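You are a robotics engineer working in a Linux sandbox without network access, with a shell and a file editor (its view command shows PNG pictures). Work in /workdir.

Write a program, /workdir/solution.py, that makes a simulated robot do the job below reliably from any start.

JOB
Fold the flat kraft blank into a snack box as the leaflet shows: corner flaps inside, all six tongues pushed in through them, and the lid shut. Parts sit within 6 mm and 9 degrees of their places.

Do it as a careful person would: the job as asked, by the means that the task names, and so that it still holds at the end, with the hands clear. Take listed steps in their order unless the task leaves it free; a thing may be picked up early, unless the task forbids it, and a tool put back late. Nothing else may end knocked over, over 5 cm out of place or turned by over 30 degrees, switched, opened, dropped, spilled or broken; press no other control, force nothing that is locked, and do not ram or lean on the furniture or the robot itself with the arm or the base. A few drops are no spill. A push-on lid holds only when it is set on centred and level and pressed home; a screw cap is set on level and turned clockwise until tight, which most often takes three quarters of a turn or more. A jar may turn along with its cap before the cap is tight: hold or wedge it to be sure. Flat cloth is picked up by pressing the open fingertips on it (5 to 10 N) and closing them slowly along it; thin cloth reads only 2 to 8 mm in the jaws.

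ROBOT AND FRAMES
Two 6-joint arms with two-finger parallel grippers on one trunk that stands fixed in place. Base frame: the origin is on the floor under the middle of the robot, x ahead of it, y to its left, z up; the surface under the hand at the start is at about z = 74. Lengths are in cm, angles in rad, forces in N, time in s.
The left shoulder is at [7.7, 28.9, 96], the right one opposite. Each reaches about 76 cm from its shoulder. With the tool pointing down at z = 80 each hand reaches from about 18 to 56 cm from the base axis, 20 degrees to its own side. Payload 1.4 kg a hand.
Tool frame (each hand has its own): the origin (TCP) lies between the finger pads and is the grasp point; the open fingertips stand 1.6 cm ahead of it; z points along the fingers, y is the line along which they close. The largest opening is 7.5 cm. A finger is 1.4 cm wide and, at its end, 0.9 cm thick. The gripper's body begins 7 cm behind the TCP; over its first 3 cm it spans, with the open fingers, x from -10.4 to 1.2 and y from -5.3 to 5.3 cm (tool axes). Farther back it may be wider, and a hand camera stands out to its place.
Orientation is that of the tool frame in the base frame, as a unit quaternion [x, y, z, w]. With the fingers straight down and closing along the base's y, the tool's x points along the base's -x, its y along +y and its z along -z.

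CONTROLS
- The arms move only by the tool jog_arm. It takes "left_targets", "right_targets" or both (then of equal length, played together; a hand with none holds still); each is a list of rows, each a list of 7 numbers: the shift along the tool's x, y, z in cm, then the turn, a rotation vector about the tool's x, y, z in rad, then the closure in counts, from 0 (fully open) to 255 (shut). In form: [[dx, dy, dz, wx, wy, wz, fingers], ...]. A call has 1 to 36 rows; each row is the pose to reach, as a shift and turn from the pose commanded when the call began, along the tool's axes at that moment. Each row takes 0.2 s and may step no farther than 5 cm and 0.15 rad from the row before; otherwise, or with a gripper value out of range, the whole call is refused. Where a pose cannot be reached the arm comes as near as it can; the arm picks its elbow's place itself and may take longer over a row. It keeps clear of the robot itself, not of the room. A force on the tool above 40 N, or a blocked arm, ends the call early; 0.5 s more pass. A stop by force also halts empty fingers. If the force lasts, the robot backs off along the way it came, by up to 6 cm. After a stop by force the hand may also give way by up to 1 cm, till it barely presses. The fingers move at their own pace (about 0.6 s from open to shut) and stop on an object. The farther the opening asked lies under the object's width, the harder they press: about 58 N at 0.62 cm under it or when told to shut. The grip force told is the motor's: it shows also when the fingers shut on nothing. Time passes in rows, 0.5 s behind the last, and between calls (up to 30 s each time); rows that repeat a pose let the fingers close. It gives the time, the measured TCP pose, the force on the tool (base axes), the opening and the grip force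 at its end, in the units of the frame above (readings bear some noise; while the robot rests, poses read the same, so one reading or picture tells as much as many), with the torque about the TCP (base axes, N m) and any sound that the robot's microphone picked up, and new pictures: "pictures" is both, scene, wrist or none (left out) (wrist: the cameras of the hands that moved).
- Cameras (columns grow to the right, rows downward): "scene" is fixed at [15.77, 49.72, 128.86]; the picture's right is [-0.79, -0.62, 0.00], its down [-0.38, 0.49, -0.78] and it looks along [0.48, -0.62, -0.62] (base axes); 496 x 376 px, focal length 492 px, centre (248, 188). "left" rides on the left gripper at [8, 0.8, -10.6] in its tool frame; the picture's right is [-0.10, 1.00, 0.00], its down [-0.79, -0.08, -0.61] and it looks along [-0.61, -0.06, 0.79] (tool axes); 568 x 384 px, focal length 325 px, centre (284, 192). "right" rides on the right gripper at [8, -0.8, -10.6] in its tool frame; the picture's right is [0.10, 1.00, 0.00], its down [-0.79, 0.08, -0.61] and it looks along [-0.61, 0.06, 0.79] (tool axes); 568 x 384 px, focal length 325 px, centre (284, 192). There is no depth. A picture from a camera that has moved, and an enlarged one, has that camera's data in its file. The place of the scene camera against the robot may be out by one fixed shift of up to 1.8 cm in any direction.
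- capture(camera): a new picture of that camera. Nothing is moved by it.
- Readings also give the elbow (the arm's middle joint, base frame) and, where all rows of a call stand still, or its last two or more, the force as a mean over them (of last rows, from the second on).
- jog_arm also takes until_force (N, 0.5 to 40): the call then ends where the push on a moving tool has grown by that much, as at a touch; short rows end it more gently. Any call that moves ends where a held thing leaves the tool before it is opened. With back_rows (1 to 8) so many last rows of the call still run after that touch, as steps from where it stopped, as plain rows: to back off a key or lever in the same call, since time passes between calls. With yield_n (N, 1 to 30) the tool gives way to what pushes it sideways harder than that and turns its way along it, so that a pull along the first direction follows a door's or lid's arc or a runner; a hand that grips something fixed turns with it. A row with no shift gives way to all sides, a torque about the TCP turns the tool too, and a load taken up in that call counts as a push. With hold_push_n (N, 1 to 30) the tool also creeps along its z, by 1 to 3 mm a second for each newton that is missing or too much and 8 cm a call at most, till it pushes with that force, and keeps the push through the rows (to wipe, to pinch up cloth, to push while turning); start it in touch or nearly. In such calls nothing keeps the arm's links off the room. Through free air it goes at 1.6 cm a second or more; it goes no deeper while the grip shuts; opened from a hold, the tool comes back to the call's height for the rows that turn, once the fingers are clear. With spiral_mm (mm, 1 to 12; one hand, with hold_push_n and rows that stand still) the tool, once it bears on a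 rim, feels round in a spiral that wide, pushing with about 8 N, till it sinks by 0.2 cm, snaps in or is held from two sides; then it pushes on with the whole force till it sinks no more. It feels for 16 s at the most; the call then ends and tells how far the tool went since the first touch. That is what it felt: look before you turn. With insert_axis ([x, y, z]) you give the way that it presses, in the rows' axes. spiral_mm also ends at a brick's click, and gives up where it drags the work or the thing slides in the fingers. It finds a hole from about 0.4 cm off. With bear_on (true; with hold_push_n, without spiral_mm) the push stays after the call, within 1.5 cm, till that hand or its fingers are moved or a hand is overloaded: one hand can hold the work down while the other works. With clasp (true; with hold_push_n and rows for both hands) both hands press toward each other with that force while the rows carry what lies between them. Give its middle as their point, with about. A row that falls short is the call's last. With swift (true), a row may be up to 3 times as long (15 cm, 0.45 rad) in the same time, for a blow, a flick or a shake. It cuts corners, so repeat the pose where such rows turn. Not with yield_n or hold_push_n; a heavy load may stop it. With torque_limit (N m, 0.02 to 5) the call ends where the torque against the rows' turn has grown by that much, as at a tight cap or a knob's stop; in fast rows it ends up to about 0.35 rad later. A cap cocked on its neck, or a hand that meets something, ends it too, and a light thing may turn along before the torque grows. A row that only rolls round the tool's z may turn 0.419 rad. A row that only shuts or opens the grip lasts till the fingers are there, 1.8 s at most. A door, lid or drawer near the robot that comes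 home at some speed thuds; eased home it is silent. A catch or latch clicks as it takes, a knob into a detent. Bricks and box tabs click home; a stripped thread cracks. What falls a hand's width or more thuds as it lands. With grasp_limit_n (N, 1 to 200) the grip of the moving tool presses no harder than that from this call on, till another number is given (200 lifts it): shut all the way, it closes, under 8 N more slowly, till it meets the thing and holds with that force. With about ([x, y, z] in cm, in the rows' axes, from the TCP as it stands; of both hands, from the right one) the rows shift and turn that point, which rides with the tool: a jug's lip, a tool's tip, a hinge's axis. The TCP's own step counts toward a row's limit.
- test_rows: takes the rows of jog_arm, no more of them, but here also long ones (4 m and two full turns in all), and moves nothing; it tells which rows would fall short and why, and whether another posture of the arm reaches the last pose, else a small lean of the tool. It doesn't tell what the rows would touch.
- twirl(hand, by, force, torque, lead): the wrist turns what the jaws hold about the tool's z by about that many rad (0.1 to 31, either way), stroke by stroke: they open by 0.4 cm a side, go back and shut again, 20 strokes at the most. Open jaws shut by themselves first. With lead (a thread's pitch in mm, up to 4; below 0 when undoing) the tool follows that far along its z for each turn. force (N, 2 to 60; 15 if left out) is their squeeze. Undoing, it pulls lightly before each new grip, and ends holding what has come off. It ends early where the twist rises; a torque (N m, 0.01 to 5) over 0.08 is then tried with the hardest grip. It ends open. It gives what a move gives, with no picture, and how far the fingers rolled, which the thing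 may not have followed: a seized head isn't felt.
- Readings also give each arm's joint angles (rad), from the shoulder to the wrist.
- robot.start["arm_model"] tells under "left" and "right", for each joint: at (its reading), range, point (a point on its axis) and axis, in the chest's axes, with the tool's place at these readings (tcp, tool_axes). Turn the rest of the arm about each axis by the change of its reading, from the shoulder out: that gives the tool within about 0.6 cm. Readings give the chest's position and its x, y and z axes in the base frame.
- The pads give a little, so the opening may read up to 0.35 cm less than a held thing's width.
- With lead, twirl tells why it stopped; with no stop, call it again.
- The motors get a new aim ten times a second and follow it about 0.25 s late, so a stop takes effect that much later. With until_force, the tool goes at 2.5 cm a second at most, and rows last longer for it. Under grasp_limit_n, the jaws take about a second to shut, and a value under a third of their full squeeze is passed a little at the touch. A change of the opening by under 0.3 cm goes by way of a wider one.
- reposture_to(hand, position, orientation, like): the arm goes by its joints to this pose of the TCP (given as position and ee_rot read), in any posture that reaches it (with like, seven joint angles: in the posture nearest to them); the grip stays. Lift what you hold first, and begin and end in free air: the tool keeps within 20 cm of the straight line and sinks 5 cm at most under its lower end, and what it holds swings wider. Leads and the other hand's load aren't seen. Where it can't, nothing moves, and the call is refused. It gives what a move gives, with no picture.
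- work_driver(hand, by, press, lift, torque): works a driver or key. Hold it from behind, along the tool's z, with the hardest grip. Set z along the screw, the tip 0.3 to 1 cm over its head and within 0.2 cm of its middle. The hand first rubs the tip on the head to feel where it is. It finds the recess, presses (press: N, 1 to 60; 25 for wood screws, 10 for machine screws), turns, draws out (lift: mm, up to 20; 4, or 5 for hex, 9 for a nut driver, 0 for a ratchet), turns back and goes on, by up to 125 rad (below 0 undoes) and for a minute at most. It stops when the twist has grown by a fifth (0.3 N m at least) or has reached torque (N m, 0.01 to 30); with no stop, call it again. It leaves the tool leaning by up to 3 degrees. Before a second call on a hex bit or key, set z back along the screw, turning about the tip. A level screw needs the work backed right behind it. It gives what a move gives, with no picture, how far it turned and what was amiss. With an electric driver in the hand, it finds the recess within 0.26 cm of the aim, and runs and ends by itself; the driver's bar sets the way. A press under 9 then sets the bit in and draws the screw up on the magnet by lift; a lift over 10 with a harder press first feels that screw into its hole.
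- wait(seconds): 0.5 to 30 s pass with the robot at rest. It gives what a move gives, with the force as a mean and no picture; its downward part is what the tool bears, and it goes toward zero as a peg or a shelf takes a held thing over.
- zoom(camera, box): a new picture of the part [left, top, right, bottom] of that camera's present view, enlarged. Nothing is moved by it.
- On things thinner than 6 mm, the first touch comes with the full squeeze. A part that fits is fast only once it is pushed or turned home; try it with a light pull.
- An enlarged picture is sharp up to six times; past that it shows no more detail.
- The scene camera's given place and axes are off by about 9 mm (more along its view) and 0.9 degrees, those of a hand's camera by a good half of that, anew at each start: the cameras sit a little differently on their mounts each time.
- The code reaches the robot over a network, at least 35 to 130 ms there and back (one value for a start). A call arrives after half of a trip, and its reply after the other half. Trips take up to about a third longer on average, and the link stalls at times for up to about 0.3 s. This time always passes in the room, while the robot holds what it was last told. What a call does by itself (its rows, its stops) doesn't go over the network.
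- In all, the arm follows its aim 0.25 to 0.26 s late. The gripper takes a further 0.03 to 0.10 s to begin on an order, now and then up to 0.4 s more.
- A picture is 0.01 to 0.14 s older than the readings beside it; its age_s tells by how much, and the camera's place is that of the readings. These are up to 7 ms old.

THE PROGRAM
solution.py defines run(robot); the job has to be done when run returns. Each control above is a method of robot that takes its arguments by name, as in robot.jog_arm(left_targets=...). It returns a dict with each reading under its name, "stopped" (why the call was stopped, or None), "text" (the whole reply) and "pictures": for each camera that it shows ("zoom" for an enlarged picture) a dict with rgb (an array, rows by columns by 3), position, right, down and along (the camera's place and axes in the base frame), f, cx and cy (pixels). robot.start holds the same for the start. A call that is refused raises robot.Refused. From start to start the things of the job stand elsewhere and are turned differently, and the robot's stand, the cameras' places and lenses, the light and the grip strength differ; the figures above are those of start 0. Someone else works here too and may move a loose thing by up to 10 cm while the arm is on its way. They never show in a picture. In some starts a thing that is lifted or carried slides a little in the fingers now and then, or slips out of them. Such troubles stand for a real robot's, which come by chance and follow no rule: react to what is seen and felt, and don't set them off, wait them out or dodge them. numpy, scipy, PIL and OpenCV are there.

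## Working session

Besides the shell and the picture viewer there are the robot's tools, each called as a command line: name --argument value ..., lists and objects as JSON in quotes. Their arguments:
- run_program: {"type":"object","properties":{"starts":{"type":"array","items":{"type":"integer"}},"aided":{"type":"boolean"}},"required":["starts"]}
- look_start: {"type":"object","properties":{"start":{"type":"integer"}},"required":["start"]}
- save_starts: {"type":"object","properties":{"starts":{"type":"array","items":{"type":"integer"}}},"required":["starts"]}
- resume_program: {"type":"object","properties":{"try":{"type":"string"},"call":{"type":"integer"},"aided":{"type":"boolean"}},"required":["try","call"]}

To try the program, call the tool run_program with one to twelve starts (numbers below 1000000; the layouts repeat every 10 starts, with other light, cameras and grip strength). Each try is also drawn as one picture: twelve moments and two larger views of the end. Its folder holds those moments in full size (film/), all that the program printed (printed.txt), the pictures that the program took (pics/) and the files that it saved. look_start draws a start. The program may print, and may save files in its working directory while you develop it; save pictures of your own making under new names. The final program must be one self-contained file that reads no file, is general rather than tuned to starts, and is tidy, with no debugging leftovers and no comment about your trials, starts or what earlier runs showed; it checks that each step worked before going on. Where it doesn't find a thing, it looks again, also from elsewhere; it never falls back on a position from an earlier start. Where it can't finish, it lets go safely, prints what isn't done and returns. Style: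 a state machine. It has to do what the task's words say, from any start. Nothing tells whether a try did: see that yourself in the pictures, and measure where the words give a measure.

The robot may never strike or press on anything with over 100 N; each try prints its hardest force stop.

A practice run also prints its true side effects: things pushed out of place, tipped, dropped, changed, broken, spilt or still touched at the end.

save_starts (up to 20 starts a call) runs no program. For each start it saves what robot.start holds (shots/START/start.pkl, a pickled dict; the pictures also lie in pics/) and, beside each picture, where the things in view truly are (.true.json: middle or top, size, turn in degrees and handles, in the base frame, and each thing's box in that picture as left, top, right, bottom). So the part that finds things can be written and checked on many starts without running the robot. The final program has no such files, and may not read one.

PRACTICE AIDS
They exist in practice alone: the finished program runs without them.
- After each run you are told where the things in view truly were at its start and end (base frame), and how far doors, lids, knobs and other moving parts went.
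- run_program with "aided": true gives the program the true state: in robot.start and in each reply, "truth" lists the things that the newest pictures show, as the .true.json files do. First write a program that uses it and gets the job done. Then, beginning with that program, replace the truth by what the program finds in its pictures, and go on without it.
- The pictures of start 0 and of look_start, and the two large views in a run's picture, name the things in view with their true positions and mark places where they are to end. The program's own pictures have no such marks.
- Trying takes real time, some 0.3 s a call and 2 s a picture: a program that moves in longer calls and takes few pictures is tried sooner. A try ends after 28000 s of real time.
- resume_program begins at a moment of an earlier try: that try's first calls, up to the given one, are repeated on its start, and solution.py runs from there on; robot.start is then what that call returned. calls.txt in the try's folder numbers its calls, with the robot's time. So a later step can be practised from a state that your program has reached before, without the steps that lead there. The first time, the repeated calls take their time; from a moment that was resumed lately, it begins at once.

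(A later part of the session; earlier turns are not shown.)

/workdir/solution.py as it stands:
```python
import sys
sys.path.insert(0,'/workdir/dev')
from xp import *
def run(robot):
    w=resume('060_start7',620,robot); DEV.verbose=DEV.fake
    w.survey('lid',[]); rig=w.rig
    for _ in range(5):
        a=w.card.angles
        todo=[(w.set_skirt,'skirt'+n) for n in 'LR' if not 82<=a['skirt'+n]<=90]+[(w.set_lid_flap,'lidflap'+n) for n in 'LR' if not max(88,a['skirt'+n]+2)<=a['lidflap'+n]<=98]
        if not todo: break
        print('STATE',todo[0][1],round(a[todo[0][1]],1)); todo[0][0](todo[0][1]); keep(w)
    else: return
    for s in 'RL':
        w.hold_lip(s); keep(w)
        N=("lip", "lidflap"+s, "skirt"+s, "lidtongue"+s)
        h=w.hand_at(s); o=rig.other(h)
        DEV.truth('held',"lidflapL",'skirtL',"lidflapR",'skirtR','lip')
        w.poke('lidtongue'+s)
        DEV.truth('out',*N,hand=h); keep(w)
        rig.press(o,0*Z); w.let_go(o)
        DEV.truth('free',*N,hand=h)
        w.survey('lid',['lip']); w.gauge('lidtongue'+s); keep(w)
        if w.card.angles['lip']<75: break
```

```bash
cd /workdir; sed -n 1,250p src/h_work.py
```

```text
from g_plan import *  # DEV

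# ---------------------------------------------------------------- strokes

MIRROR = np.diag([1.0, -1, 1])
ONE_FINGER = 2.5  # The opening at which one finger works alone.


def held(hand, heading, dip, roll):
    """Tool axes from the left hand's heading, dip and roll in degrees; the right hand's are their mirror image."""
    R = turn(Z, heading) @ turn(Y, dip - 90) @ DOWN @ turn(Z, roll)
    return R if hand.model.side > 0 else MIRROR @ R @ MIRROR


def grid(hand, headings, dips, rolls):
    return np.array([held(hand, heading, dip, roll) for heading in headings for dip in dips for roll in rolls])


def from_the_side(hand):
    """Tool axes with which to push toward the other hand, and how much each is disliked."""
    return grid(hand, range(-90, -29, 15), (15, 25, 35), range(-120, 121, 30)), lambda R: hand.model.side * R[:, 1, 2]


def lower_finger(R):
    return -np.sign(R[2, 1])


def on_panel(name, along, inset):
    """A point of a panel: so far along its crease from the middle, and so far in from its outer edge."""
    _, point, way, (x0, x1, y0, y1) = PARTS[name]
    length = (x1 - x0) * abs(way[0]) + (y1 - y0) * abs(way[1])
    return vec(*point) + (length - inset) * vec(*way) + along * np.abs(way[::-1])


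def bearing(card, name, point, **options):
    """The station at which the fingertips bear on the outside of a panel."""
    return Touch(card, card.at(name, point, -0.05), -card.frames[name].R[:, 2], without=(name,), **options)


def carry(card, name, point, **options):
    """The station at which the jaws lie on both sides of a panel. The stroke's axes are then the panel's own."""
    return Touch(card, card.at(name, point), ride=card.frames[name].R, without=(name,), **options)


def glide(start, goal, count, lead=1.8):
    """Poses of the card from start to goal, with the shift ahead of the turn."""
    return [Pose(start.toward(goal, min(1, lead * t)).p, start.toward(goal, t).R) for t in np.linspace(0, 1, count)]


def pinch_axes(name, slants):
    """Axes, in a panel's frame, of jaws that take its outer edge, at these slants in degrees."""
    way = vec(*PARTS[name][2], 0)
    return np.array([turn(Z, slant) @ aim(-way, y=side * Z) for slant in slants for side in (1, -1)])


def slip_under(card, name, along, finger, depth=0.6):
    """Stations at which one finger comes down beside a panel's outer edge and slides under it."""
    def station(inset, height, **options):
        x, y, _ = card.at(name, on_panel(name, along, inset))
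        return Touch(card, vec(x, y, TABLE + height), Z, ONE_FINGER, finger, **options)
    edge = card.at(name, on_panel(name, along, 0))[2] - TABLE
    low = max(0.08, edge - 1.3)
    return [station(-1.3, edge + 1.5), station(-1.3, low), station(depth, low, without=(name,))]


class Lift:
    """A stroke in which the side of the shut fingers bears on a panel's edge, lifts it and lays the panel over.

    The cards are the states that it goes through. The hand dips along the crease, and leans outward by so many
    degrees at the panel's slopes of 25, 90, 150 and 180. From the slope `upright` on, the fingertips bear on its face."""

    def __init__(self, hand, cards, name, along, dip, leans, upright=45, inset=0.8):
        first, side, edge = cards[0], hand.model.side, on_panel(name, along, 0)
        self.out = first.pose.R @ (*PARTS[name][2], 0)
        crease = np.cross(Z, self.out)
        ahead = crease * np.sign(crease @ (1, -side, 0))
        heading = np.c_[ahead, np.cross(Z, ahead), Z]

        def slope(card):
            way = card.frames[name].R @ (*PARTS[name][2], 0)
            return np.degrees(np.arctan2(way[2], way @ self.out)) if way[2] > -0.1 or way @ self.out > 0 else 180

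        def axes(card):
            return turn(crease, np.interp(slope(card), (25, 90, 150, 180), leans)) @ heading @ held(hand, 0, dip, 0)

        def on_edge(card, away=0.0, up=0.0):
            corner = (TIP_HALF, -np.sign(axes(card)[:, 1] @ self.out) * TIP_THICK / 2, 0)
            return Touch(card, card.at(name, edge) + away * self.out + (up - below) * Z, lead=corner,
                         ride=axes(card), without=(name,))

        def on_face(card):
            point = on_panel(name, along, np.interp(slope(card), (90, 120), (0.8, inset)))
            return bearing(card, name, point, ride=axes(card))

        below = np.clip(first.at(name, edge)[2] - TABLE - 0.03, 0, 0.8)
        self.on_table = below < 0.8
        self.above, self.beside, self.begun = on_edge(first, 1.0, 2.5), on_edge(first, 1.0), on_edge(first, 0, 0.7)
        self.met = on_edge(first)
        self.rise = [on_edge(card) for card in cards if 16 < slope(card) <= upright - 20]
        self.over = [on_face(card) for card in cards if slope(card) > upright]
        self.stations = [self.beside, on_edge(first, -1.5), self.over[0]] + self.rise[::-3] + self.over[::-3]


def tongue_jaws(hand, card, tongue, bend, slant):
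    """For jaws at `bend` degrees to a tongue's panel: their frame at its root (x along the fingers' way,
    z toward the finger that lies on the panel's edge), their axes, and how high that edge is in the frame."""
    panel, root, way, _ = PARTS[tongue]
    way = vec(*way, 0)
    frame = card.folded(**{tongue: bend}).frames[tongue] @ Pose((*root, 0), np.c_[way, np.cross(Z, way), Z])
    strip = np.abs(on_panel(panel, 0, 0)[0] - root[0])
    return frame, aim(X, y=-hand.model.side * Z) @ turn(Y, -slant), strip * np.sin(np.radians(bend))


def finger_corner(axes, slant, depth):
    """Where, in the frame of a tongue, a slanting finger's corner lies when it is so deep in and in the middle."""
    short, long = depth * np.tan(np.radians(slant)), depth / np.tan(np.radians(slant))
    return depth * X + (min(long, 2 * TIP_HALF / np.cos(np.radians(slant)) - short) - short) / 2 * np.cross(axes[:, 1], X)


def tongue_clamp(hand, card, tongue, bend, slant=25, depth=0.7, gap=None, back=0.0):
    """The station at which the jaws hold the strip between a tongue's root and the panel's edge."""
    frame, axes, edge = tongue_jaws(hand, card, tongue, bend, slant)
    return Touch(card, frame @ (finger_corner(axes, slant, depth) + edge / 2 * Z), gap=gap or edge + 0.1,
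                 lead=(TIP_HALF, 0, back), ride=frame.R @ axes, without=(PARTS[tongue][0],))


def tongue_poke(hand, card, tongue, angle, bend=69, slant=25, depth=0.5, back=0.0):
    """The station at which the lower finger of the open hand, at `bend` to the panel, holds a tongue at an angle."""
    frame, axes, _ = tongue_jaws(hand, card, tongue, bend, slant)
    point = tongue_jaws(hand, card, tongue, angle, slant)[0] @ finger_corner(axes, slant, depth)
    return Touch(card, point, gap=OPEN, lead=(TIP_HALF, hand.model.side * OPEN / 2, back), ride=frame.R @ axes,
                 without=(PARTS[tongue][0],))


def tongue_rule(hand, card, tongue, bend, reach, slant=25, gap=3.0):
    """The station at which one finger lies on the panel's edge like a rule and reaches so far over the tongue."""
    frame, axes, edge = tongue_jaws(hand, card, tongue, bend, slant)
    return Touch(card, frame @ (reach, 0, edge - 0.15 - gap / 2), gap=gap, lead=(0, 0, -0.5), ride=frame.R @ axes,
                 without=(PARTS[tongue][0],))


# ---------------------------------------------------------------- the hands at the card

class Work:
    """What the hands do at the card. With the lid toward the robot, the left hand has the card's right side."""

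    def __init__(self, rig, card, things):
        self.rig, self.card, self.things = rig, card, things

    def hand_at(self, name):
        return self.rig.left if name[-1] == "R" else self.rig.right

    def room(self, hand, beside=None):
        """What the hand has to keep clear of, with the other hand where it is, or at some stations."""
        other = self.rig.other(hand)
        places = [(other.goal, other.gap)] if beside is None else [(other.joints_for(p), gap) for p, gap in beside]
        return Room(hand, self.things, other, places)

    def alone(self, hand):
        return [(self.parked(self.rig.other(hand)), SHUT)]

    def choose(self, hand, touches, choices, liking=lambda R: 0, beside=None, free=False):
        """The best of some tool axes for a stroke. Where they are free and room is short, others near them are tried."""
        room, random = self.room(hand, beside), np.random.default_rng(0)
        cost, worst = stroke_cost(room, touches, choices, liking)
        for spread in (0.1, 0.05) if free and worst[np.argmin(cost)] > 0 else ():
            choices = np.array([rot(random.normal(0, spread * (k > 0), 3)) @ R
                                for R in choices[np.argsort(cost)[:4]] for k in range(20)])
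            cost, worst = stroke_cost(room, touches, choices, liking)
        best = np.argmin(cost)
        DEV.say("choose", hand, touches[0].ride @ choices[best], cost[best], worst[best])  # DEV
        if not np.isfinite(cost[best]):
            raise Trouble(f"the {hand.name} hand has no way to reach the card")
        return choices[best]

    def pick(self, hand, strokes, beside=None):
        """The best of some strokes, each given with its stations and a cost of its own."""
        room = self.room(hand, beside)
        costs = [stroke_cost(room, stations)[0][0] + cost for _, stations, cost in strokes]
        if not np.isfinite(min(costs)):
            raise Trouble(f"the {hand.name} hand has no way to reach the card")
        DEV.say("pick", hand, strokes[np.argmin(costs)][1][0].ride, min(costs), stroke_cost(room, strokes[np.argmin(costs)][1])[1][0])  # DEV
        return strokes[np.argmin(costs)][0]

    def go(self, hand, pose, gap=SHUT):
        end = hand.joints_for(pose)
        if np.abs(end - hand.goal).max() > 1e-3 or gap != hand.gap:
            way = find_way(self.room(hand), hand.goal, end, max(gap, hand.gap), self.card)
            if way is None:
                raise Trouble(f"the {hand.name} hand finds no free way")
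            self.rig.play({hand: hand.swing(way, gap)})

    def follow(self, hand, touches, axes=np.eye(3), step=1.0, rest=0):
        """Run through the stations, and take the card to be as at the last."""
        self.rig.move(hand, *[touch.pose(axes) for touch in touches], step=step, rest=rest)
        self.card = touches[-1].card

    def parked(self, hand):
        return Pose((33, 24 * hand.model.side, 90), held(hand, -20, 75, 0))

    def park(self, hand):
        self.go(hand, self.parked(hand))

    def withdraw(self, hand, distance=3.0):
        hand.push = np.zeros(3)
        self.rig.move(hand, hand.target.backed(distance), step=0.7)

    def pin(self, hand, cards, name, point, beside, force=12, choices=None, leaving=()):
        """Press on a panel that lies on the table, so that it stays there while the other hand works beside."""
        touches = [Touch(card, card.at(name, point, 0.03), Z) for card in cards]
        if choices is None:
            choices = grid(hand, range(-90, 1, 15), (35, 45, 55, 65, 75), range(-120, 121, 30))
        axes = self.choose(hand, touches + list(leaving), choices, beside=beside, free=True)
        self.park(self.rig.other(hand))
        self.go(hand, touches[0].pose(axes).shifted(3 * Z))
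        self.follow(hand, touches[:1], axes, step=0.7)
        self.rig.press(hand, -force * Z)
        return axes

    def unpin(self, hand):
        self.rig.press(hand, 0 * Z)
        self.rig.move(hand, hand.target.backed(1.5).shifted(2 * Z))

    def look_at(self, hand, point):
        eye, nominal = hand.model.camera_in_hand(), held(hand, -65, 78, 0)
        touch = Touch(self.card, point, lead=eye @ (0, -6, 28))
        axes = self.choose(hand, [touch], grid(hand, range(-95, -15, 15), (62, 70, 78, 86), (-15, 0, 15)),
                           lambda R: 2 * (3 - (R * nominal).sum((1, 2))))
        self.go(hand, touch.pose(axes))

    def survey(self, focus, doubtful=()):
        """Look at the card with both hands, about a panel's middle, and fit its state."""
        views = []
        for hand in self.rig.hands:
            self.park(hand)
        for hand in self.rig.hands:
            self.look_at(hand, self.card.corners(focus).mean(0) + 2 * hand.model.side * Y)
            views.append(self.rig.view(hand))
        if DEV.fake: return  # DEV
        fit = recognise(self.card, views, doubtful)
        DEV.fitted(self, fit)  # DEV
        if fit.share() < 0.75:
            raise Trouble("the card is not to be seen")
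        self.card = fit.card

    def sight(self, hand, free=()):
        """The card as this hand sees it from where it is, which takes out what its arm's model misses there."""
        view = self.rig.view(hand)
        if DEV.fake: return self.card  # DEV
        believed = view.pose
```

```bash
cd /workdir; sed -n 250,470p src/h_work.py; cat src/i_job.py
```

```text
        believed = view.pose
        view.align(self.card, 40)

        def refine(guess):
            return Fit(guess, [view], STILL, dict.fromkeys(free, 4), (0.5, 0.5, 0.5, 2, 2, 2))

        fit = mend(refine(self.card), refine, free)
        error = fit.views[0].pose @ believed.inv()
        DEV.sighted(self, hand, fit, error, free)  # DEV
        if min(fit.share(), fit.share(free or NAMES)) < 0.7 or np.linalg.norm(error @ hand.pose.p - hand.pose.p) > 1.2:
            raise Trouble("the card is not where it was")
        return fit.card.moved(error.inv() @ fit.card.pose)

    def plan_lift(self, hand, cards, name, alongs=(0,), leans=(30, 45)):
        lifts = [(Lift(hand, cards, name, along, dip, (-5, lean, lean, 0)), -0.01 * lean - 0.005 * dip)
                 for along in alongs for dip in (50, 60, 70, 80) for lean in leans]
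        return self.pick(hand, [(lift, lift.stations, cost) for lift, cost in lifts], self.alone(hand))

    def catch(self, hand, lift, force):
        """Bring the fingers against the panel's edge and begin to lift it. Gives how far off they met it."""
        rig = self.rig
        for down in (3, 4, 5, 4, 5) if lift.on_table else (0,):
            self.go(hand, lift.above.pose())
            rig.move(hand, lift.beside.pose(), step=0.6)
            rig.press(hand, -down * Z)
            rig.move(hand, lift.met.pose(), step=0.4)
            rig.press(hand, -down * Z - (force + 0.35 * down) * lift.out)
            offset = hand.pose.p - hand.target.p
            DEV.note("edge", down, offset @ lift.out, offset[2])  # DEV
            if not lift.on_table:
                return np.zeros(3)
            if offset @ lift.out > -1:
                offset = np.clip(offset @ lift.out, -0.5, 0.3) * lift.out + np.clip(offset[2], -0.5, 0.5) * Z
                hand.push = 0.6 * Z - force * lift.out
                rig.move(hand, lift.begun.pose().shifted(offset), step=0.3)
                DEV.note("begun", (hand.pose.p - hand.target.p) @ lift.out, (hand.pose.p - hand.target.p)[2])  # DEV
                if (hand.pose.p - hand.target.p) @ lift.out > -1:
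                    return offset
            rig.press(hand, 0 * Z)
            rig.move(hand, hand.target.shifted(2.5 * Z))
        raise Trouble("the fingers do not catch the card's edge")

    def lift(self, hand, lift, force=3.0):
        """Make a lifting stroke, up to where the fingertips come to bear on the panel's face."""
        offset = self.catch(hand, lift, force)
        hand.push = -0.8 * force * lift.out
        self.rig.move(hand, *[touch.pose().shifted(offset) for touch in lift.rise], lift.over[0].pose(), step=0.4)
        DEV.note("risen", (hand.pose.p - hand.target.p) @ lift.out, (hand.pose.p - hand.target.p)[2])  # DEV
        hand.push = 0 * Z

    def fold(self, name, last, pin_at, flatten=None, beside=()):
        """Lay a side panel or a flap over to the last angle, so that it springs back to stand about upright."""
        hand = self.hand_at(name)
        other, before = self.rig.other(hand), self.card
        flat = before.folded(**{flatten: 0}) if flatten else before
        cards = [flat.folded(**{name: angle}) for angle in np.linspace(flat.angles[name], last, 17)]
        lift = self.plan_lift(hand, cards, name)
        self.pin(other, [flat, cards[-1]], PARTS[name][0], pin_at,
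                 [(touch.pose(), touch.gap) for touch in lift.stations + list(beside)])
        self.lift(hand, lift)
        self.follow(hand, lift.over[1:], step=0.8, rest=1)
        self.rig.settle(hand)
        DEV.truth("over", name); DEV.shot(self)  # DEV
        self.rig.call("wait", seconds=4)
        rest = 0.83 * last - 38
        self.follow(hand, [touch for touch in lift.over[::-1] if touch.card.angles[name] > rest - 15])
        self.card = before.folded(**{name: rest})
        if flatten:
            self.card = self.card.folded(**{flatten: min(before.angles[flatten], 9)})
        self.withdraw(hand)

    def crease(self, tongue, rule=35):
        """Bend an upright side wall's tongue in too far with the jaws, and smooth it back to its proper angle."""
        rig, hand, wall, before = self.rig, self.hand_at(tongue), PARTS[tongue][0], self.card
        entry = np.clip(before.angles[wall] - 34, 28, 42)
        self.go(hand, tongue_clamp(hand, before, tongue, entry, gap=ONE_FINGER, back=2.5).pose(), ONE_FINGER)
        rig.settle(hand)
        seen = self.sight(hand, [wall])
        pushed, upright = seen.folded(**{wall: 93}), seen.folded(**{wall: 79})
        self.follow(hand, [tongue_clamp(hand, seen, tongue, entry)], step=0.4, rest=1)
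        rig.settle(hand)
        rig.grip(hand, SHUT, grasp_limit_n=4)
        self.follow(hand, [tongue_clamp(hand, pushed, tongue, 57)], step=0.3, rest=8)
        DEV.truth("swept", wall, tongue, hand=hand)  # DEV
        self.follow(hand, [tongue_clamp(hand, upright, tongue, 42)], step=0.3)
        rig.move(hand, tongue_rule(hand, upright, tongue, 42, -0.3).pose(), step=0.5, gap=3.0, rest=2)
        self.follow(hand, [tongue_rule(hand, upright, tongue, rule, reach) for reach in (-0.3, 1.7)], step=0.4, rest=5)
        DEV.truth("ruled", wall, tongue, hand=hand)  # DEV
        rig.grip(hand, 5.0)
        self.withdraw(hand, 4.5)
        self.card = before.folded(**{tongue: 65, wall: 76})

    def poke(self, tongue, force=3.5):
        """Push a skirt's tongue in through the flap behind it, while the other hand holds the lip."""
        rig, hand, skirt, before = self.rig, self.hand_at(tongue), PARTS[tongue][0], self.card
        holder, inward = rig.other(hand), -hand.model.side * Y
        self.go(hand, tongue_poke(hand, before.folded(**{skirt: 90}), tongue, 0, back=2.5).pose(), OPEN)
        rig.settle(hand)
        seen = self.sight(hand, [skirt])
        upright = seen.folded(**{skirt: 90})
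        first = tongue_poke(hand, seen, tongue, 0).point - tongue_poke(hand, upright, tongue, 0).point
        rig.move(hand, tongue_poke(hand, upright, tongue, 0).pose().shifted(first - 0.3 * inward), step=0.4, rest=1)
        rig.settle(hand)
        rig.press(holder, -12 * Z)
        for angle in (0, 20, 40, 55, 69):
            touch = tongue_poke(hand, upright, tongue, angle)
            share = min(1, 0.4 + angle / 30)
            hand.push = force * share * (max(0.5, np.cos(np.radians(angle))) * inward + np.sin(np.radians(angle)) * Z)
            holder.push = -12 * Z - 0.7 * (hand.push @ inward) * inward
            rig.play({hand: hand.line([touch.pose()], 0.1), holder: [(holder.goal, SHUT)]}, 2)
            DEV.note("poke", angle, hand.pose.p - hand.target.p, holder.pose.p - holder.target.p)  # DEV
        DEV.truth("poked", "lip", skirt, tongue, "lidflap" + skirt[-1], hand=hand); DEV.shot(self)  # DEV
        rig.call("wait", seconds=2)
        hand.push, holder.push = 0 * Z, -5 * Z
        rig.play({hand: hand.line([tongue_poke(hand, upright, tongue, 45).pose()], 0.1), holder: [(holder.goal, SHUT)]}, 3)
        self.withdraw(hand)
        self.card = before.folded(**{tongue: 38})

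    def gauge(self, tongue):
        """Measure a tongue from across the card, after a survey."""
        view = self.rig.close_up(self.rig.other(self.hand_at(tongue)), self.card.at(tongue, TONGUES[tongue].mean(0)), 2.5)
        if DEV.fake: return  # DEV
        DEV.store(self, view, "zoom_" + tongue)  # DEV
        self.card = self.card.folded(**{tongue: gauge_tongue(self.card, tongue, view) - 1.5})

    def pinch_stroke(self, hand, cards, name, along=0.0, depth=1.0, gap=ONE_FINGER, beside=None, slants=range(-45, 46, 15)):
        stations = [carry(card, name, on_panel(name, along, depth), gap=gap) for card in cards]
        return stations, self.choose(hand, stations, pinch_axes(name, slants), beside=beside)

    def pinch(self, hand, stations, axes, force=8):
        """Take a panel's outer edge between the jaws and carry it through these stations."""
        self.go(hand, stations[0].pose(axes).backed(3.2), stations[0].gap)
        self.follow(hand, stations[:1], axes, 0.6)
        self.rig.grip(hand, SHUT, grasp_limit_n=force)
        self.follow(hand, stations[1:] or stations, axes, 0.8, 1)

    def let_go(self, hand):
        self.rig.grip(hand, ONE_FINGER)
        self.withdraw(hand)

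    def lean_out(self, name, rest):
        """Bend an upright panel back, so that it stays at a smaller angle."""
        hand, before = self.hand_at(name), self.card
        cards = [before.folded(**{name: angle}) for angle in np.linspace(before.angles[name], rest - 13, 5)]
        self.pinch(hand, *self.pinch_stroke(hand, cards, name))
        DEV.truth("leant", name)  # DEV
        self.rig.call("wait", seconds=2)
        self.let_go(hand)
        self.card = before.folded(**{name: rest})

    def squeeze(self, force):
        """Let the hands push toward each other."""
        for hand in self.rig.hands:
            hand.push = -force * hand.model.side * Y
        self.rig.play({hand: [(hand.goal, hand.gap)] for hand in self.rig.hands}, 4)

    def clasp(self, poses, force=3.0):
        """Take the box between both hands, by its side walls, and carry it through these poses."""
        rig, shut, ways = self.rig, self.card.folded(wallL=90, wallR=90), {}
        for side in SIDES:
            hand, wall = self.hand_at(side), "wall" + side
            stations = [bearing(shut.moved(pose), wall, on_panel(wall, 1.3, 1.3), ride=pose.R @ poses[0].R.T)
                        for pose in poses]
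            axes = self.choose(hand, stations[::4], *from_the_side(hand), self.alone(hand))
            ways[hand] = [touch.pose(axes) for touch in stations]
        for hand in rig.hands:
            self.park(hand)
        for hand in rig.hands:
            self.go(hand, ways[hand][0].shifted(3 * hand.model.side * Y))
        rig.play({hand: hand.line(ways[hand][:1], 0.3) for hand in rig.hands})
        DEV.truth("clasp", "floor", "front", "wallL", "wallR", "frontflapL", "frontflapR", "backflapL", "backflapR")  # DEV
        self.squeeze(force)
        DEV.truth("squeezed", "floor", "front", "wallL", "wallR", "frontflapL", "frontflapR", "backflapL", "backflapR"); DEV.shot(self)  # DEV
        rig.play({hand: [(hand.joints_for(pose), SHUT) for pose in ways[hand]] for hand in rig.hands}, 1)
        self.card = shut.moved(poses[-1])
        self.squeeze(0)
        rig.play({hand: hand.line([hand.target.shifted(3 * hand.model.side * Y)], 0.4) for hand in rig.hands})

    def drag(self, goal):
        """Take the flat blank by a raised panel and slide it toward a pose, as far as one grip goes."""
        rig, card, plans = self.rig, self.card, []
        path = glide(card.pose, goal, 19)
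        for hand, name, along in ((rig.right, "wallL", 0), (rig.left, "wallR", 0), (rig.right, "front", -4),
                                  (rig.right, "front", 0), (rig.right, "front", 4)):
            room, point, raised = self.room(hand, self.alone(hand)), on_panel(name, along, 1.0), card.folded(**{name: 50})
            stations = [carry(raised.moved(pose), name, point, gap=ONE_FINGER) for pose in path]
            choices = pinch_axes(name, (-30, -15, 0, 15, 30))
            costs = np.maximum.accumulate([stroke_cost(room, [touch], choices)[0] for touch in stations[::2]])
            for k, axes in enumerate(choices):
                count, lying = np.sum(costs[:, k] < 1), stations[0].ride @ axes
                if count > 1:
                    under = slip_under(card, name, along, lower_finger(lying))
                    cost = stroke_cost(room, under, lying[None])[0][0] + costs[count - 1, k] - count + 0.3 * abs(k // 2 - 2)
                    plans.append((cost, hand, name, point, axes, lying, under, stations[:2 * count - 1]))
        if not plans:
            raise Trouble("no hand can take hold of the blank")
        _, hand, name, point, axes, lying, under, stations = min(plans, key=lambda plan: plan[0])
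        DEV.say("drag %s %d" % (name, len(stations)), hand, lying, 0, 0)  # DEV
        other = rig.other(hand)
        self.pin(other, [card], "floor", (-0.2 * point[0], 3),
                 [(under[1].pose(lying), ONE_FINGER), (stations[0].pose(axes), ONE_FINGER)], 8)
        self.go(hand, under[0].pose(lying), ONE_FINGER)
        self.follow(hand, under[1:2], lying, rest=1)
        rig.settle(hand)
        self.follow(hand, under[2:] + [bearing(card.folded(**{name: angle}), name, point, gap=ONE_FINGER,
                                               finger=lower_finger(lying)) for angle in (22, 30, 38)], lying, 0.6)
        self.follow(hand, stations[:1], axes, 0.6, 1)
        rig.grip(hand, SHUT, grasp_limit_n=25)
        self.unpin(other)
        self.park(other)
        self.follow(hand, stations[1:], axes, 1.5, 1)
        DEV.shot(self)  # DEV
        self.let_go(hand)
        self.card = card.folded(**{name: 25}).moved(self.card.pose)
from h_work import *  # DEV

# ---------------------------------------------------------------- the job


class Job(Work):
    """The state machine. The card, as last seen, tells which state comes next."""

    def __init__(self, rig, card, things):
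        super().__init__(rig, card, things)
        self.goal, self.lip_x = Pose((48.5, 0, TABLE + 0.03), turn(Z, 90)), 39
        self.laid = {}

    def next_state(self):
        angles = self.card.angles
        if min(angles["floor"], angles["front"]) < 80 or max(angles["wallL"], angles["wallR"]) < 84:
            return self.next_while_open()
        for side in SIDES:
            if angles["wall" + side] < 86:
                return self.shut_wall, side
        return None, None

    def next_while_open(self):
        angles = self.card.angles
        for flap in ("frontflapL", "frontflapR", "backflapL", "backflapR"):
            if angles[flap] < 76:
                return self.raise_corner_flap, flap
        for side in "RL":
            if angles["wall" + side] < 45 or angles["wall" + side] > 67 or self.loose_tongues(side):
                return self.prepare_wall, side
        return self.roll_up, None

    def loose_tongues(self, side):
        return [name for name in ("fronttongue" + side, "backtongue" + side) if abs(self.card.angles[name] - 65) > 6.5]

    def raise_corner_flap(self, flap):
        parent, point, way, _ = PARTS[flap]
        self.fold(flap, 152, (-2 * way[0], point[1]), parent)
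        self.unpin(self.rig.other(self.hand_at(flap)))
        self.survey("floor", [flap, parent])

    def prepare_wall(self, side):
        wall, hand, pin_at = "wall" + side, self.hand_at(side), (-2.5 * SIDES[side], 0)
        tongues, other = self.loose_tongues(side), self.rig.other(hand)
        clamps = [tongue_clamp(hand, self.card.folded(**{wall: angle}), end + side, bend)
                  for end in ("fronttongue", "backtongue") for angle, bend in ((93, 57), (80, 26))]
        if self.card.angles[wall] < 45:
            self.fold(wall, 138, pin_at, beside=clamps)
        else:
            self.pin(other, [self.card], "floor", pin_at, [(touch.pose(), ONE_FINGER) for touch in clamps])
        for tongue in tongues:
            self.crease(tongue)
        self.lean_out(wall, 60)
        self.unpin(other)
        self.survey(wall, [wall])
        for tongue in tongues:
            self.gauge(tongue)

    def roll_up(self, _):
        rig, card = self.rig, self.card
        cards = ([card.folded(front=front) for front in np.linspace(card.angles["front"], 90, 8)]
                 + [card.folded(front=90, floor=floor) for floor in np.linspace(15, 90, 6)])
        roller, side = (rig.left, "L") if card.pose.p[1] > -1 else (rig.right, "R")
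        holder, sign = rig.other(roller), roller.model.side
        lifts = [(Lift(roller, cards, "front", along, dip, (-lean, -lean / 2, 0, 0), 88, 2.5), 0.05 * lean)
                 for along, dip, lean in product((0, 2 * sign), (60, 70), (12, 16, 20, 24))]
        lift = self.pick(roller, [(lift, lift.stations, cost) for lift, cost in lifts], self.alone(roller))
        point, back = (sign, 11.3), card.pose.R[:, 1]
        leaving = [Touch(cards[-1], card.at("back", point) + share * (6 * back + 5 * Z), Z,
                         ride=turn(card.pose.R[:, 0], 22 * share)) for share in (0.3, 0.6, 1)]
        axes = self.pin(holder, [card, cards[-1]], "back", point, [(touch.pose(), SHUT) for touch in lift.stations],
                        choices=grid(holder, range(-50, 16, 10), (35, 40, 45, 50), range(60, 121, 10)), leaving=leaving)
        self.lift(roller, lift, 2)
        for touch in lift.over:
            roller.push = -2.5 * touch.normal
            self.follow(roller, [touch], step=0.7)
        rig.press(roller, -4 * Z)
        rig.press(holder, 0 * Z)
        self.follow(holder, leaving, axes)
        self.park(holder)
        DEV.truth("unpinned", "floor", "front", "wallL", "wallR")  # DEV
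        self.push_wall(side)

    def wall_stroke(self, side, beside=None):
        wall, hand = "wall" + side, self.hand_at(side)
        stations = [bearing(self.card.folded(**{wall: angle}), wall, on_panel(wall, 0, 1.3))
                    for angle in np.linspace(self.card.angles[wall], 83, 3)]
        return stations, self.choose(hand, stations, *from_the_side(hand), beside)

    def push_wall(self, side):
        """While the other hand bears on the front wall, shut a side wall so that its tongues enter the flaps."""
        rig, hand = self.rig, self.hand_at(side)
        stations, axes = self.wall_stroke(side)
        self.go(hand, stations[0].pose(axes).shifted(2 * stations[0].normal))
        self.follow(hand, stations, axes, 0.4, 1)
        rig.press(hand, -1.5 * stations[-1].normal)
        DEV.truth("door", "floor", "front", "wall" + side, "frontflap" + side, "backflap" + side)  # DEV
        rig.press(hand, 0 * Z)
        self.withdraw(hand)
        self.unpin(rig.other(hand))
        self.survey("front", ["floor", "front", "wall" + side])

    def shut_wall(self, side):
        hand = self.hand_at(side)
        stations, axes = self.wall_stroke(side, self.alone(hand))
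        self.pin(self.rig.other(hand), [self.card], "front", on_panel("front", 0, 3.5),
                 [(touch.pose(axes), SHUT) for touch in stations], 5)
        self.push_wall(side)

    def slide_out(self, _):
        """Squeeze both side walls home, and slide the box away until the whole lid lies on the table."""
        goal = Pose((self.lip_x + PARTS["lip"][1][1], self.goal.p[1], self.goal.p[2]), self.goal.R)
        self.clasp(glide(self.card.pose, goal, 17, 1))
        self.survey("lid", ["wallL", "wallR"])

    def set_skirt(self, skirt):
        self.set_upright(skirt, 87, 148, (-2.5 * SIDES[skirt[-1]], 19))

    def set_lid_flap(self, flap):
        self.set_upright(flap, 94, 165, (-2 * SIDES[flap[-1]], 25.3))

    def set_upright(self, name, rest, last, pin_at):
        """Lay a panel of the lid over to the last angle, or farther than before, or bend it back, so that it stays."""
        hand, angle, parent = self.hand_at(name), self.card.angles[name], PARTS[name][0]
        other = self.rig.other(hand)
        if angle < rest:
            self.laid[name] = min(self.laid.get(name, last) + (angle > 60) * (rest - angle) / 0.8, 174)
            self.fold(name, self.laid[name], pin_at, parent)
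        else:
            before, self.card = self.card, self.card.folded(**{parent: 0})
            stations, axes = self.pinch_stroke(hand, [self.card.folded(**{name: a}) for a in (angle, rest - 13)], name,
                                               beside=self.alone(hand))
            self.pin(other, [self.card], parent, pin_at, [(touch.pose(axes), touch.gap) for touch in stations])
            self.lean_out(name, rest)
            self.card = before.folded(**{name: rest})
        self.unpin(other)
        self.survey("lid", [name, "lip"])

    def hold_lip(self, side):
        """Take the lip with the hand of the other side and hold it upright, its flaps inside the skirts.

        A lip that lies on the table is first brought within reach by tipping the box at a skirt."""
        rig, card, hand, skirt = self.rig, self.card, self.hand_at(side), "skirt" + side
        holder, tilt = rig.other(hand), 12 * (card.angles["lip"] < 30)
        tipped = [card.moved(hinge(card.creases["floor"][0], card.pose.R[:, 0], angle) @ card.pose)
                  for angle in np.linspace(tilt, 0, 6)]
        cards = [state.folded(lip=angle)
                 for state, angle in zip(tipped, np.linspace(min(card.angles["lip"] + 32, 90.5), 90.5, 6))]
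        beside = [(tongue_poke(hand, cards[-1], "lidtongue" + side, 69).pose(), OPEN)]
        self.park(holder)
        if tilt:
            self.pinch(hand, *self.pinch_stroke(hand, tipped[::-1], skirt, -2, 1.2, 2, slants=(-45, 45)), 15)
            beside.append((hand.target, 2))
        else:
            self.park(hand)
        stations, axes = self.pinch_stroke(holder, cards, "lip", -4 * SIDES[side], 1.3, 3.5, beside)
        self.pinch(holder, stations[:1], axes, 25)
        DEV.truth("taken", "lip", "lidflapL", "lidflapR", "skirtL", "skirtR"); DEV.shot(self)  # DEV
        if tilt:
            self.let_go(hand)
        self.follow(holder, stations[1:], axes, 0.5, 1)
        rig.press(holder, -2 * Z)
```

```bash
cd /workdir; ls runs/062_start7 | head -50; ls runs/062_start7/film; cat dev/devkit.py dev/viz.py; cat runs/008_start7/solution.py; ls shots/0; cat shots/0/pics/*scene*.true.json
```

```text
calls.txt
film
film.png
pics
printed.txt
seen_626.pkl
seen_626.png
seen_677.pkl
seen_677.png
seen_704.pkl
seen_704.png
seen_728.pkl
seen_728.png
seen_770.pkl
seen_770.png
seen_807.pkl
seen_807.png
sight_748.png
sight_785.png
snap_677.pkl
snap_704.pkl
snap_728.pkl
snap_742.pkl
snap_760.pkl
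snap_771.pkl
snap_780.pkl
snap_797.pkl
snap_808.pkl
solution.py
zoom_lidtongueL_808.pkl
zoom_lidtongueR_771.pkl
00_1164s.png
01_1226s.png
02_1233s.png
03_1233s.png
04_1286s.png
05_1337s.png
06_1386s.png
07_1394s.png
08_1451s.png
09_1451s.png
10_1454s.png
11_1497s.png
"""Development helpers: logging proxy, snapshots for resume_program, overlays."""
import sys,os,pickle,glob,time
sys.path.insert(0,'/workdir/src')
import numpy as np, cv2
np.set_printoptions(precision=2,suppress=True,linewidth=220)
TN={'kraft snack box front wall':'front','kraft snack box back wall':'back','kraft snack box lid':'lid','kraft snack box lid lip':'lip'}
for s,n in (('left','L'),('right','R')):
    for a,b in (('wall','wall'),('front corner flap','frontflap'),('back corner flap','backflap'),('lid skirt','skirt'),('lid corner flap','lidflap'),('front tongue','fronttongue'),('back tongue','backtongue'),('lid tongue','lidtongue')):
        TN[f'kraft snack box {s} {a}']=b+n
class Proxy:
    def __init__(s,robot,n=0):
        s.r=robot; s.start=robot.start; s.Refused=robot.Refused; s.n=n; s.truth={}; s.box=None; s.note(robot.start)
    def note(s,r):
        for t in r.get('truth',[]) or []:
            if t['name'] in TN: s.truth[TN[t['name']]]=(t['now'],s.n)
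            elif t['name']=='kraft snack box': s.box=(t,s.n)
    def __getattr__(s,k):
        def f(**kw):
            r=getattr(s.r,k)(**kw); s.n+=1; s.note(r)
            if k not in('capture','zoom','test_rows'):
                ex=[l for l in r['text'].split('\n') if l and not l.startswith(('left_','right_','time_s','chest','left joints','right joints'))]
                if r['stopped'] or ex: print('  NOTE',s.n,r['stopped'],ex)
            return r
        return f
    def __getstate__(s): return {'n':s.n}
    def __setstate__(s,d): s.__dict__.update(d)
    def fresh(s,since):
        return {k:v for k,(v,n) in s.truth.items() if n>=since}
def snap(obj,rig,name=''):
    pickle.dump(obj,open(f'snap_{rig.robot.n}.pkl','wb')); print(f'SNAP {os.path.basename(os.getcwd())} call {rig.robot.n} {name}')
def load(run,n,robot):
    obj=pickle.load(open(f'/workdir/runs/{run}/snap_{n}.pkl','rb'))
    rig=obj['rig'] if isinstance(obj,dict) else obj.rig
    for h in rig.hands:
        if not hasattr(h,'lens'):
            p=pickle.load(open(f"/workdir/shots/{run.split('start')[1]}/start.pkl",'rb'))['pictures'][h.name]; h.lens=np.array([p['f'],p['cx'],p['cy']],float)
        if not hasattr(h,'push'): h.push=h.pushing=np.zeros(3)
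    rig.robot=Proxy(robot,n); return obj
def draw(view,card,scale=1.0):
    from c_card import EDGE_KIND
    im=cv2.resize(view.rgb,None,fx=scale,fy=scale,interpolation=cv2.INTER_CUBIC)
    idx,_,px,_,seen=view.lines(card)
    for i,u,ok in zip(idx,px,view.inside(px,seen,0)):
        u=(u+.5)*scale-.5
        if ok: cv2.circle(im,(int(u[0]*16),int(u[1]*16)),12,[(255,0,0),(0,0,255),(0,160,0)][EDGE_KIND[i]],-1,cv2.LINE_AA,4)
    return im
def save(name,im): cv2.imwrite(name,im[...,::-1])
def tr(rig,*names,cams=('scene',)):
    n=rig.robot.n+1
    for c in cams: rig.picture(c)
    t=rig.robot.fresh(n)
    b=rig.robot.box
    return ' '.join(f'{k}={t.get(k,"?")}' for k in names)+(f" box={b[0]['centre']} {b[0]['yaw']} t{b[0]['tilt']}" if b and b[1]>=n else '')
"""Tiny painter's-algorithm renderer of the planned scene."""
from devkit import *
from g_plan import *
def boxfaces(low,high,P):
    c=np.array([[(low,high)[i][0],(low,high)[j][1],(low,high)[k][2]] for i in (0,1) for j in (0,1) for k in (0,1)],float); c=P@c
    return [c[list(f)] for f in ((0,1,3,2),(4,5,7,6),(0,1,5,4),(2,3,7,6),(0,2,6,4),(1,3,7,5))]
def handfaces(P,gap):
    out=[]
    for s in (-1,1):
        for x0,x1,t,z0,z1 in FINGER_STEPS+((-.7,.7,.9,-1.3,0),): out+=boxfaces((x0,s*gap/2,z0),(x1,s*(gap/2+t),z1),P)
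    for x0,x1,h,z0,z1 in BODY_BLOCKS: out+=boxfaces((x0,-h,z0),(x1,h,z1),P)
    return out
def render(card,hands,eye,at=None,size=(420,340),f=620,extra=()):
    at=card.pose.p+[0,0,5] if at is None else at; eye=at+np.array(eye,float)
    R=aim(at-eye,y=-Z+1e-3*X); W,H=size
    im=np.full((H,W,3),255,np.uint8); zb=np.full((H,W),1e9); ids=np.zeros((H,W),int)
    faces=[(card.corners(n),(225,200,160)) for n in PANELS]+[(card.frames[n]@np.c_[o,np.full(len(o),s)],(250,120,60)) for n,o in TONGUES.items() for s in (-.03,.03)]+[(card.frames[n]@np.c_[o,np.full(len(o),s)],(90,60,30)) for n,o in HOLES.items() for s in (-.03,.03)]
    for k,(P,g) in enumerate(hands): faces+=[(fc,[(110,140,230),(120,200,120),(200,120,200)][k%3]) for fc in handfaces(P,g)]
    faces+=list(extra)
    v,u=np.mgrid[:H,:W]; rays=np.stack([(u-W/2)/f,(v-H/2)/f,np.ones((H,W))],-1)
    for i,(c,col) in enumerate(faces):
        c=(c-eye)@R
        if c[:,2].min()<1: continue
        n=np.cross(c[1]-c[0],c[2]-c[1]); 
        if np.linalg.norm(n)<1e-9: continue
        n=unit(n); m=np.zeros((H,W),np.uint8); cv2.fillPoly(m,[np.round((c[:,:2]/c[:,2:]*f+[W/2,H/2])*16).astype(np.int32)],1,shift=4); m=m>0
        d=(c[0]@n)/(rays[m]@n+1e-12); ok=(d<zb[m])&(d>0); idx=tuple(a[ok] for a in np.nonzero(m))
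        zb[idx]=d[ok]; ids[idx]=i+1; im[idx]=np.array(col)*(.55+.45*abs(n@unit([.3,-.5,.8])))
    e=(ids!=np.roll(ids,1,0))|(ids!=np.roll(ids,1,1)); im[e]=im[e]//2
    return im
def sheet(ims,cols,name='/tmp/v.png'):
    ims=list(ims)+[np.full_like(ims[0],255)]*(-len(ims)%cols)
    save(name,np.vstack([np.hstack(ims[i:i+cols]) for i in range(0,len(ims),cols)]))
def descr(R,C=None):
    R=R if C is None else C.R.T@R
    z=R[:,2]; return 'az%.0f el%.0f x%s'%(np.degrees(np.arctan2(z[1],z[0])),np.degrees(np.arcsin(-z[2])),R[:,0].round(1))
class FakeHand:
    def __init__(s,name): s.name=name; s.model=ArmModel(1 if name=='left' else -1)
import sys,os,time
sys.path.insert(0,'/workdir/dev')
from devkit import *
from f_calib import *
def run(robot):
    robot=Proxy(robot); rig=Rig(robot)
    T=robot.box[0]
    card=Card(Pose((*T['centre'][:2],74.05),turn(Z,T['yaw'])),AS_CUT)
    cal=Calibration(rig.hands,card)
    park={h:Pose((28,38*h.model.side,97),DOWN) for h in rig.hands}
    for h in rig.hands:
        q=h.joints_for(park[h]); P=h.model.forward(q)[0].backed(TIP)
        rig.call('reposture_to',hand=h.name,position=P.p.tolist(),orientation=Rotation.from_matrix(P.R).as_quat().tolist(),like=np.insert(q,2,0).tolist())
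        h.sent,h.goal=P,q
    rng=np.random.default_rng(1); tips=[]
    for h in rig.hands:
        n=0; poses=[]
        while len(poses)<10:
            p=card.pose@[rng.uniform(-12,8),rng.uniform(-8,18),rng.uniform(5,12)]
            az=rng.uniform(-np.pi,np.pi); tilt=rng.uniform(0.2,1.0)
            R=rot([np.cos(az)*tilt,np.sin(az)*tilt,0])@rot([0,0,rng.uniform(-np.pi,np.pi)])@DOWN
            P=Pose(p,R); q=h.model.joints_for(P,.2)
            if q is None: continue
            if min((P@[x,y,-8.6])[2] for x in (-10.4,1.2) for y in (-5.3,5.3))<81: continue
            c=P@h.model.mount; al=c.R[:,2]
            if al[2]>-.5: continue
            hit=card.pose.inv()@(c.p+al*(74-c.p[2])/al[2])
            if abs(hit[0])>6 or not -4<hit[1]<16 or (P@[-10,0,-9.6])[0]>card.pose.p[0]+8: continue
            poses.append((q,P))
        cur=h.goal
        while poses:
            k=min(range(len(poses)),key=lambda k:np.abs(poses[k][0]-cur).max()); cur,P=poses.pop(k)
            rig.swing(h,P,gap=SHUT,rest=1); e0=h.pose.p-h.target.p
            t=time.time(); v=rig.view(h); ok=cal.add_sight(h,v,n<2); n+=1
            print(h.name,ok,'track',e0,'surprise',v.pose.p-h.model.camera(h.q).p,'%.1fs'%(time.time()-t))
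        P=Pose(card.pose@[-3,6*h.model.side+6,6],turn(Z,-30*h.model.side)@DOWN)
        rig.swing(h,P)
        for g in (7.5,4.5,2.0):
            rig.grip(h,g); rig.grip(h,g)
            for s in (-1,1):
                pt=FINGER_MARK*[1,s,1]+Y*s*h.opening/2
                cam=h.model.camera_in_hand(); d=cam.inv()@pt; u=vec(284,192)+324.6*d[:2]/d[2]
                v=rig.view(h,[u[0]-24,u[1]-16,u[0]+24,u[1]+16]); px=find_fingertip(v,d)
                ray=(px-v.centre)/v.f; tips.append((h.name,s,h.opening,ray,cam)); print(h.name,s,h.opening,ray*324.6,d[:2]/d[2]*324.6)
        rig.swing(h,park[h],gap=SHUT)
    for h in rig.hands: print(h.name,np.degrees(h.model.cal[ZEROS]),h.model.cal[6:9],np.degrees(h.model.cal[9:16]),h.model.cal[16:19],np.degrees(h.model.cal[19:]))
    print(np.array(cal.misses).std(0),cal.card.pose.p,np.degrees(rotvec(cal.card.pose.R)),T)
    snap(dict(rig=rig,cal=cal,tips=tips),rig)
pics
start.pkl
{"time_s": 0.0, "things": [{"name": "kraft snack box", "centre": [52.2, -5.7, 74.0], "size": [13.8, 11.4, 0.1], "yaw": 25.0, "tilt": 0, "foot_top_z": [74.0, 74.1], "box": [235, 178, 326, 233]}, {"name": "kraft snack box left front tongue", "centre": [43.4, -14.1, 75.0], "moves": "turns", "axis": [0.42, -0.91, 0.0], "pivot": [42.7, -14.4, 75.2], "now": -0.0, "shut_open": [65.0, 0.0], "box": [353, 192, 360, 198]}, {"name": "large gold collar", "centre": [43.5, -30.0, 75.7], "size": [15.3, 15.3, 3.4], "yaw": -90.0, "tilt": 0, "foot_top_z": [74.0, 77.4], "box": [358, 124, 440, 182]}, {"name": "kraft snack box left lid tongue", "centre": [34.6, 10.1, 74.4], "moves": "turns", "axis": [0.42, -0.91, 0.0], "pivot": [34.1, 9.9, 74.5], "now": -0.0, "shut_open": [36.0, 0.0], "box": [318, 312, 329, 321]}, {"name": "kraft snack box left lid corner flap", "centre": [33.3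, 13.4, 74.3], "handles": [[32.4, 12.6, 74.3]], "moves": "turns", "axis": [-0.41, 0.89, 0.21], "pivot": [34.7, 14.2, 74.4], "now": -0.0, "shut_open": [90.0, 0.0], "box": [304, 330, 336, 351]}, {"name": "kraft snack box left front corner flap", "centre": [47.1, -17.5, 74.7], "handles": [[45.9, -19.4, 74.9]], "moves": "turns", "axis": [-0.41, 0.89, -0.21], "pivot": [49.8, -16.5, 74.7], "now": -0.0, "shut_open": [90.0, 0.0], "box": [354, 167, 362, 189]}, {"name": "kraft snack box left back tongue", "centre": [40.1, -7.0, 75.0], "moves": "turns", "axis": [0.42, -0.91, 0.0], "pivot": [39.4, -7.3, 75.2], "now": -0.0, "shut_open": [65.0, 0.0], "box": [346, 222, 357, 230]}, {"name": "kraft snack box left wall", "centre": [43.2, -9.8, 74.7], "moves": "turns", "axis": [-0.42, 0.91, 0.0], "pivot": [45.9, -8.6, 74.0], "now": 12.0, "shut_open": [90.0, 0.0], "box": [320, 188, 365, 234]}, {"name": "kraft snack box left lid skirt", "centre": [36.5, 6.8, 74.3], "moves": "turns", "axis": [-0.42, 0.91, 0.0], "pivot": [37.7, 7.6, 74.0], "now": 12.0, "shut_open": [90.0, 0.0], "box": [308, 265, 339, 331]}, {"name": "kraft snack box lid lip", "centre": [41.5, 17.2, 74.4], "moves": "turns", "axis": [0.91, 0.42, 0.0], "pivot": [42.1, 16.0, 74.0], "now": 12.0, "shut_open": [90.0, 0.0], "box": [191, 308, 308, 345]}, {"name": "kraft snack box lid", "centre": [44.6, 10.6, 74.0], "moves": "turns", "axis": [0.91, 0.42, 0.0], "pivot": [47.1, 5.3, 74.0], "now": -0.0, "shut_open": [90.0, 0.0], "box": [197, 247, 320, 330]}, {"name": "kraft snack box left back corner flap", "centre": [40.9, -1.5, 74.0], "handles": [[40.4, -2.5, 74.0]], "moves": "turns", "axis": [-0.42, 0.91, 0.0], "pivot": [42.3, -0.5, 74.0], "now": 0.0, "shut_open": [90.0, 0.0], "box": [314, 234, 341, 265]}, {"name": "kraft snack box front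 wall", "centre": [55.9, -13.6, 74.7], "moves": "turns", "axis": [-0.91, -0.42, 0.0], "pivot": [54.6, -10.8, 74.0], "now": 12.0, "shut_open": [90.0, 0.0], "box": [252, 153, 317, 188]}, {"name": "kraft snack box back wall", "centre": [48.4, 2.4, 74.0], "moves": "turns", "axis": [0.91, 0.42, 0.0], "pivot": [49.8, -0.5, 74.0], "now": -0.0, "shut_open": [90.0, 0.0], "box": [226, 220, 320, 262]}, {"name": "kraft snack box right lid corner flap", "centre": [49.7, 21.1, 74.3], "handles": [[50.7, 21.6, 74.4]], "moves": "turns", "axis": [0.41, -0.89, -0.21], "pivot": [48.2, 20.4, 74.4], "now": -0.0, "shut_open": [90.0, 0.0], "box": [165, 303, 198, 322]}, {"name": "kraft snack box right lid tongue", "centre": [51.4, 17.9, 74.4], "moves": "turns", "axis": [-0.42, 0.91, 0.0], "pivot": [51.9, 18.1, 74.5], "now": -0.0, "shut_open": [36.0, 0.0], "box": [185, 286, 195, 296]}]}
```

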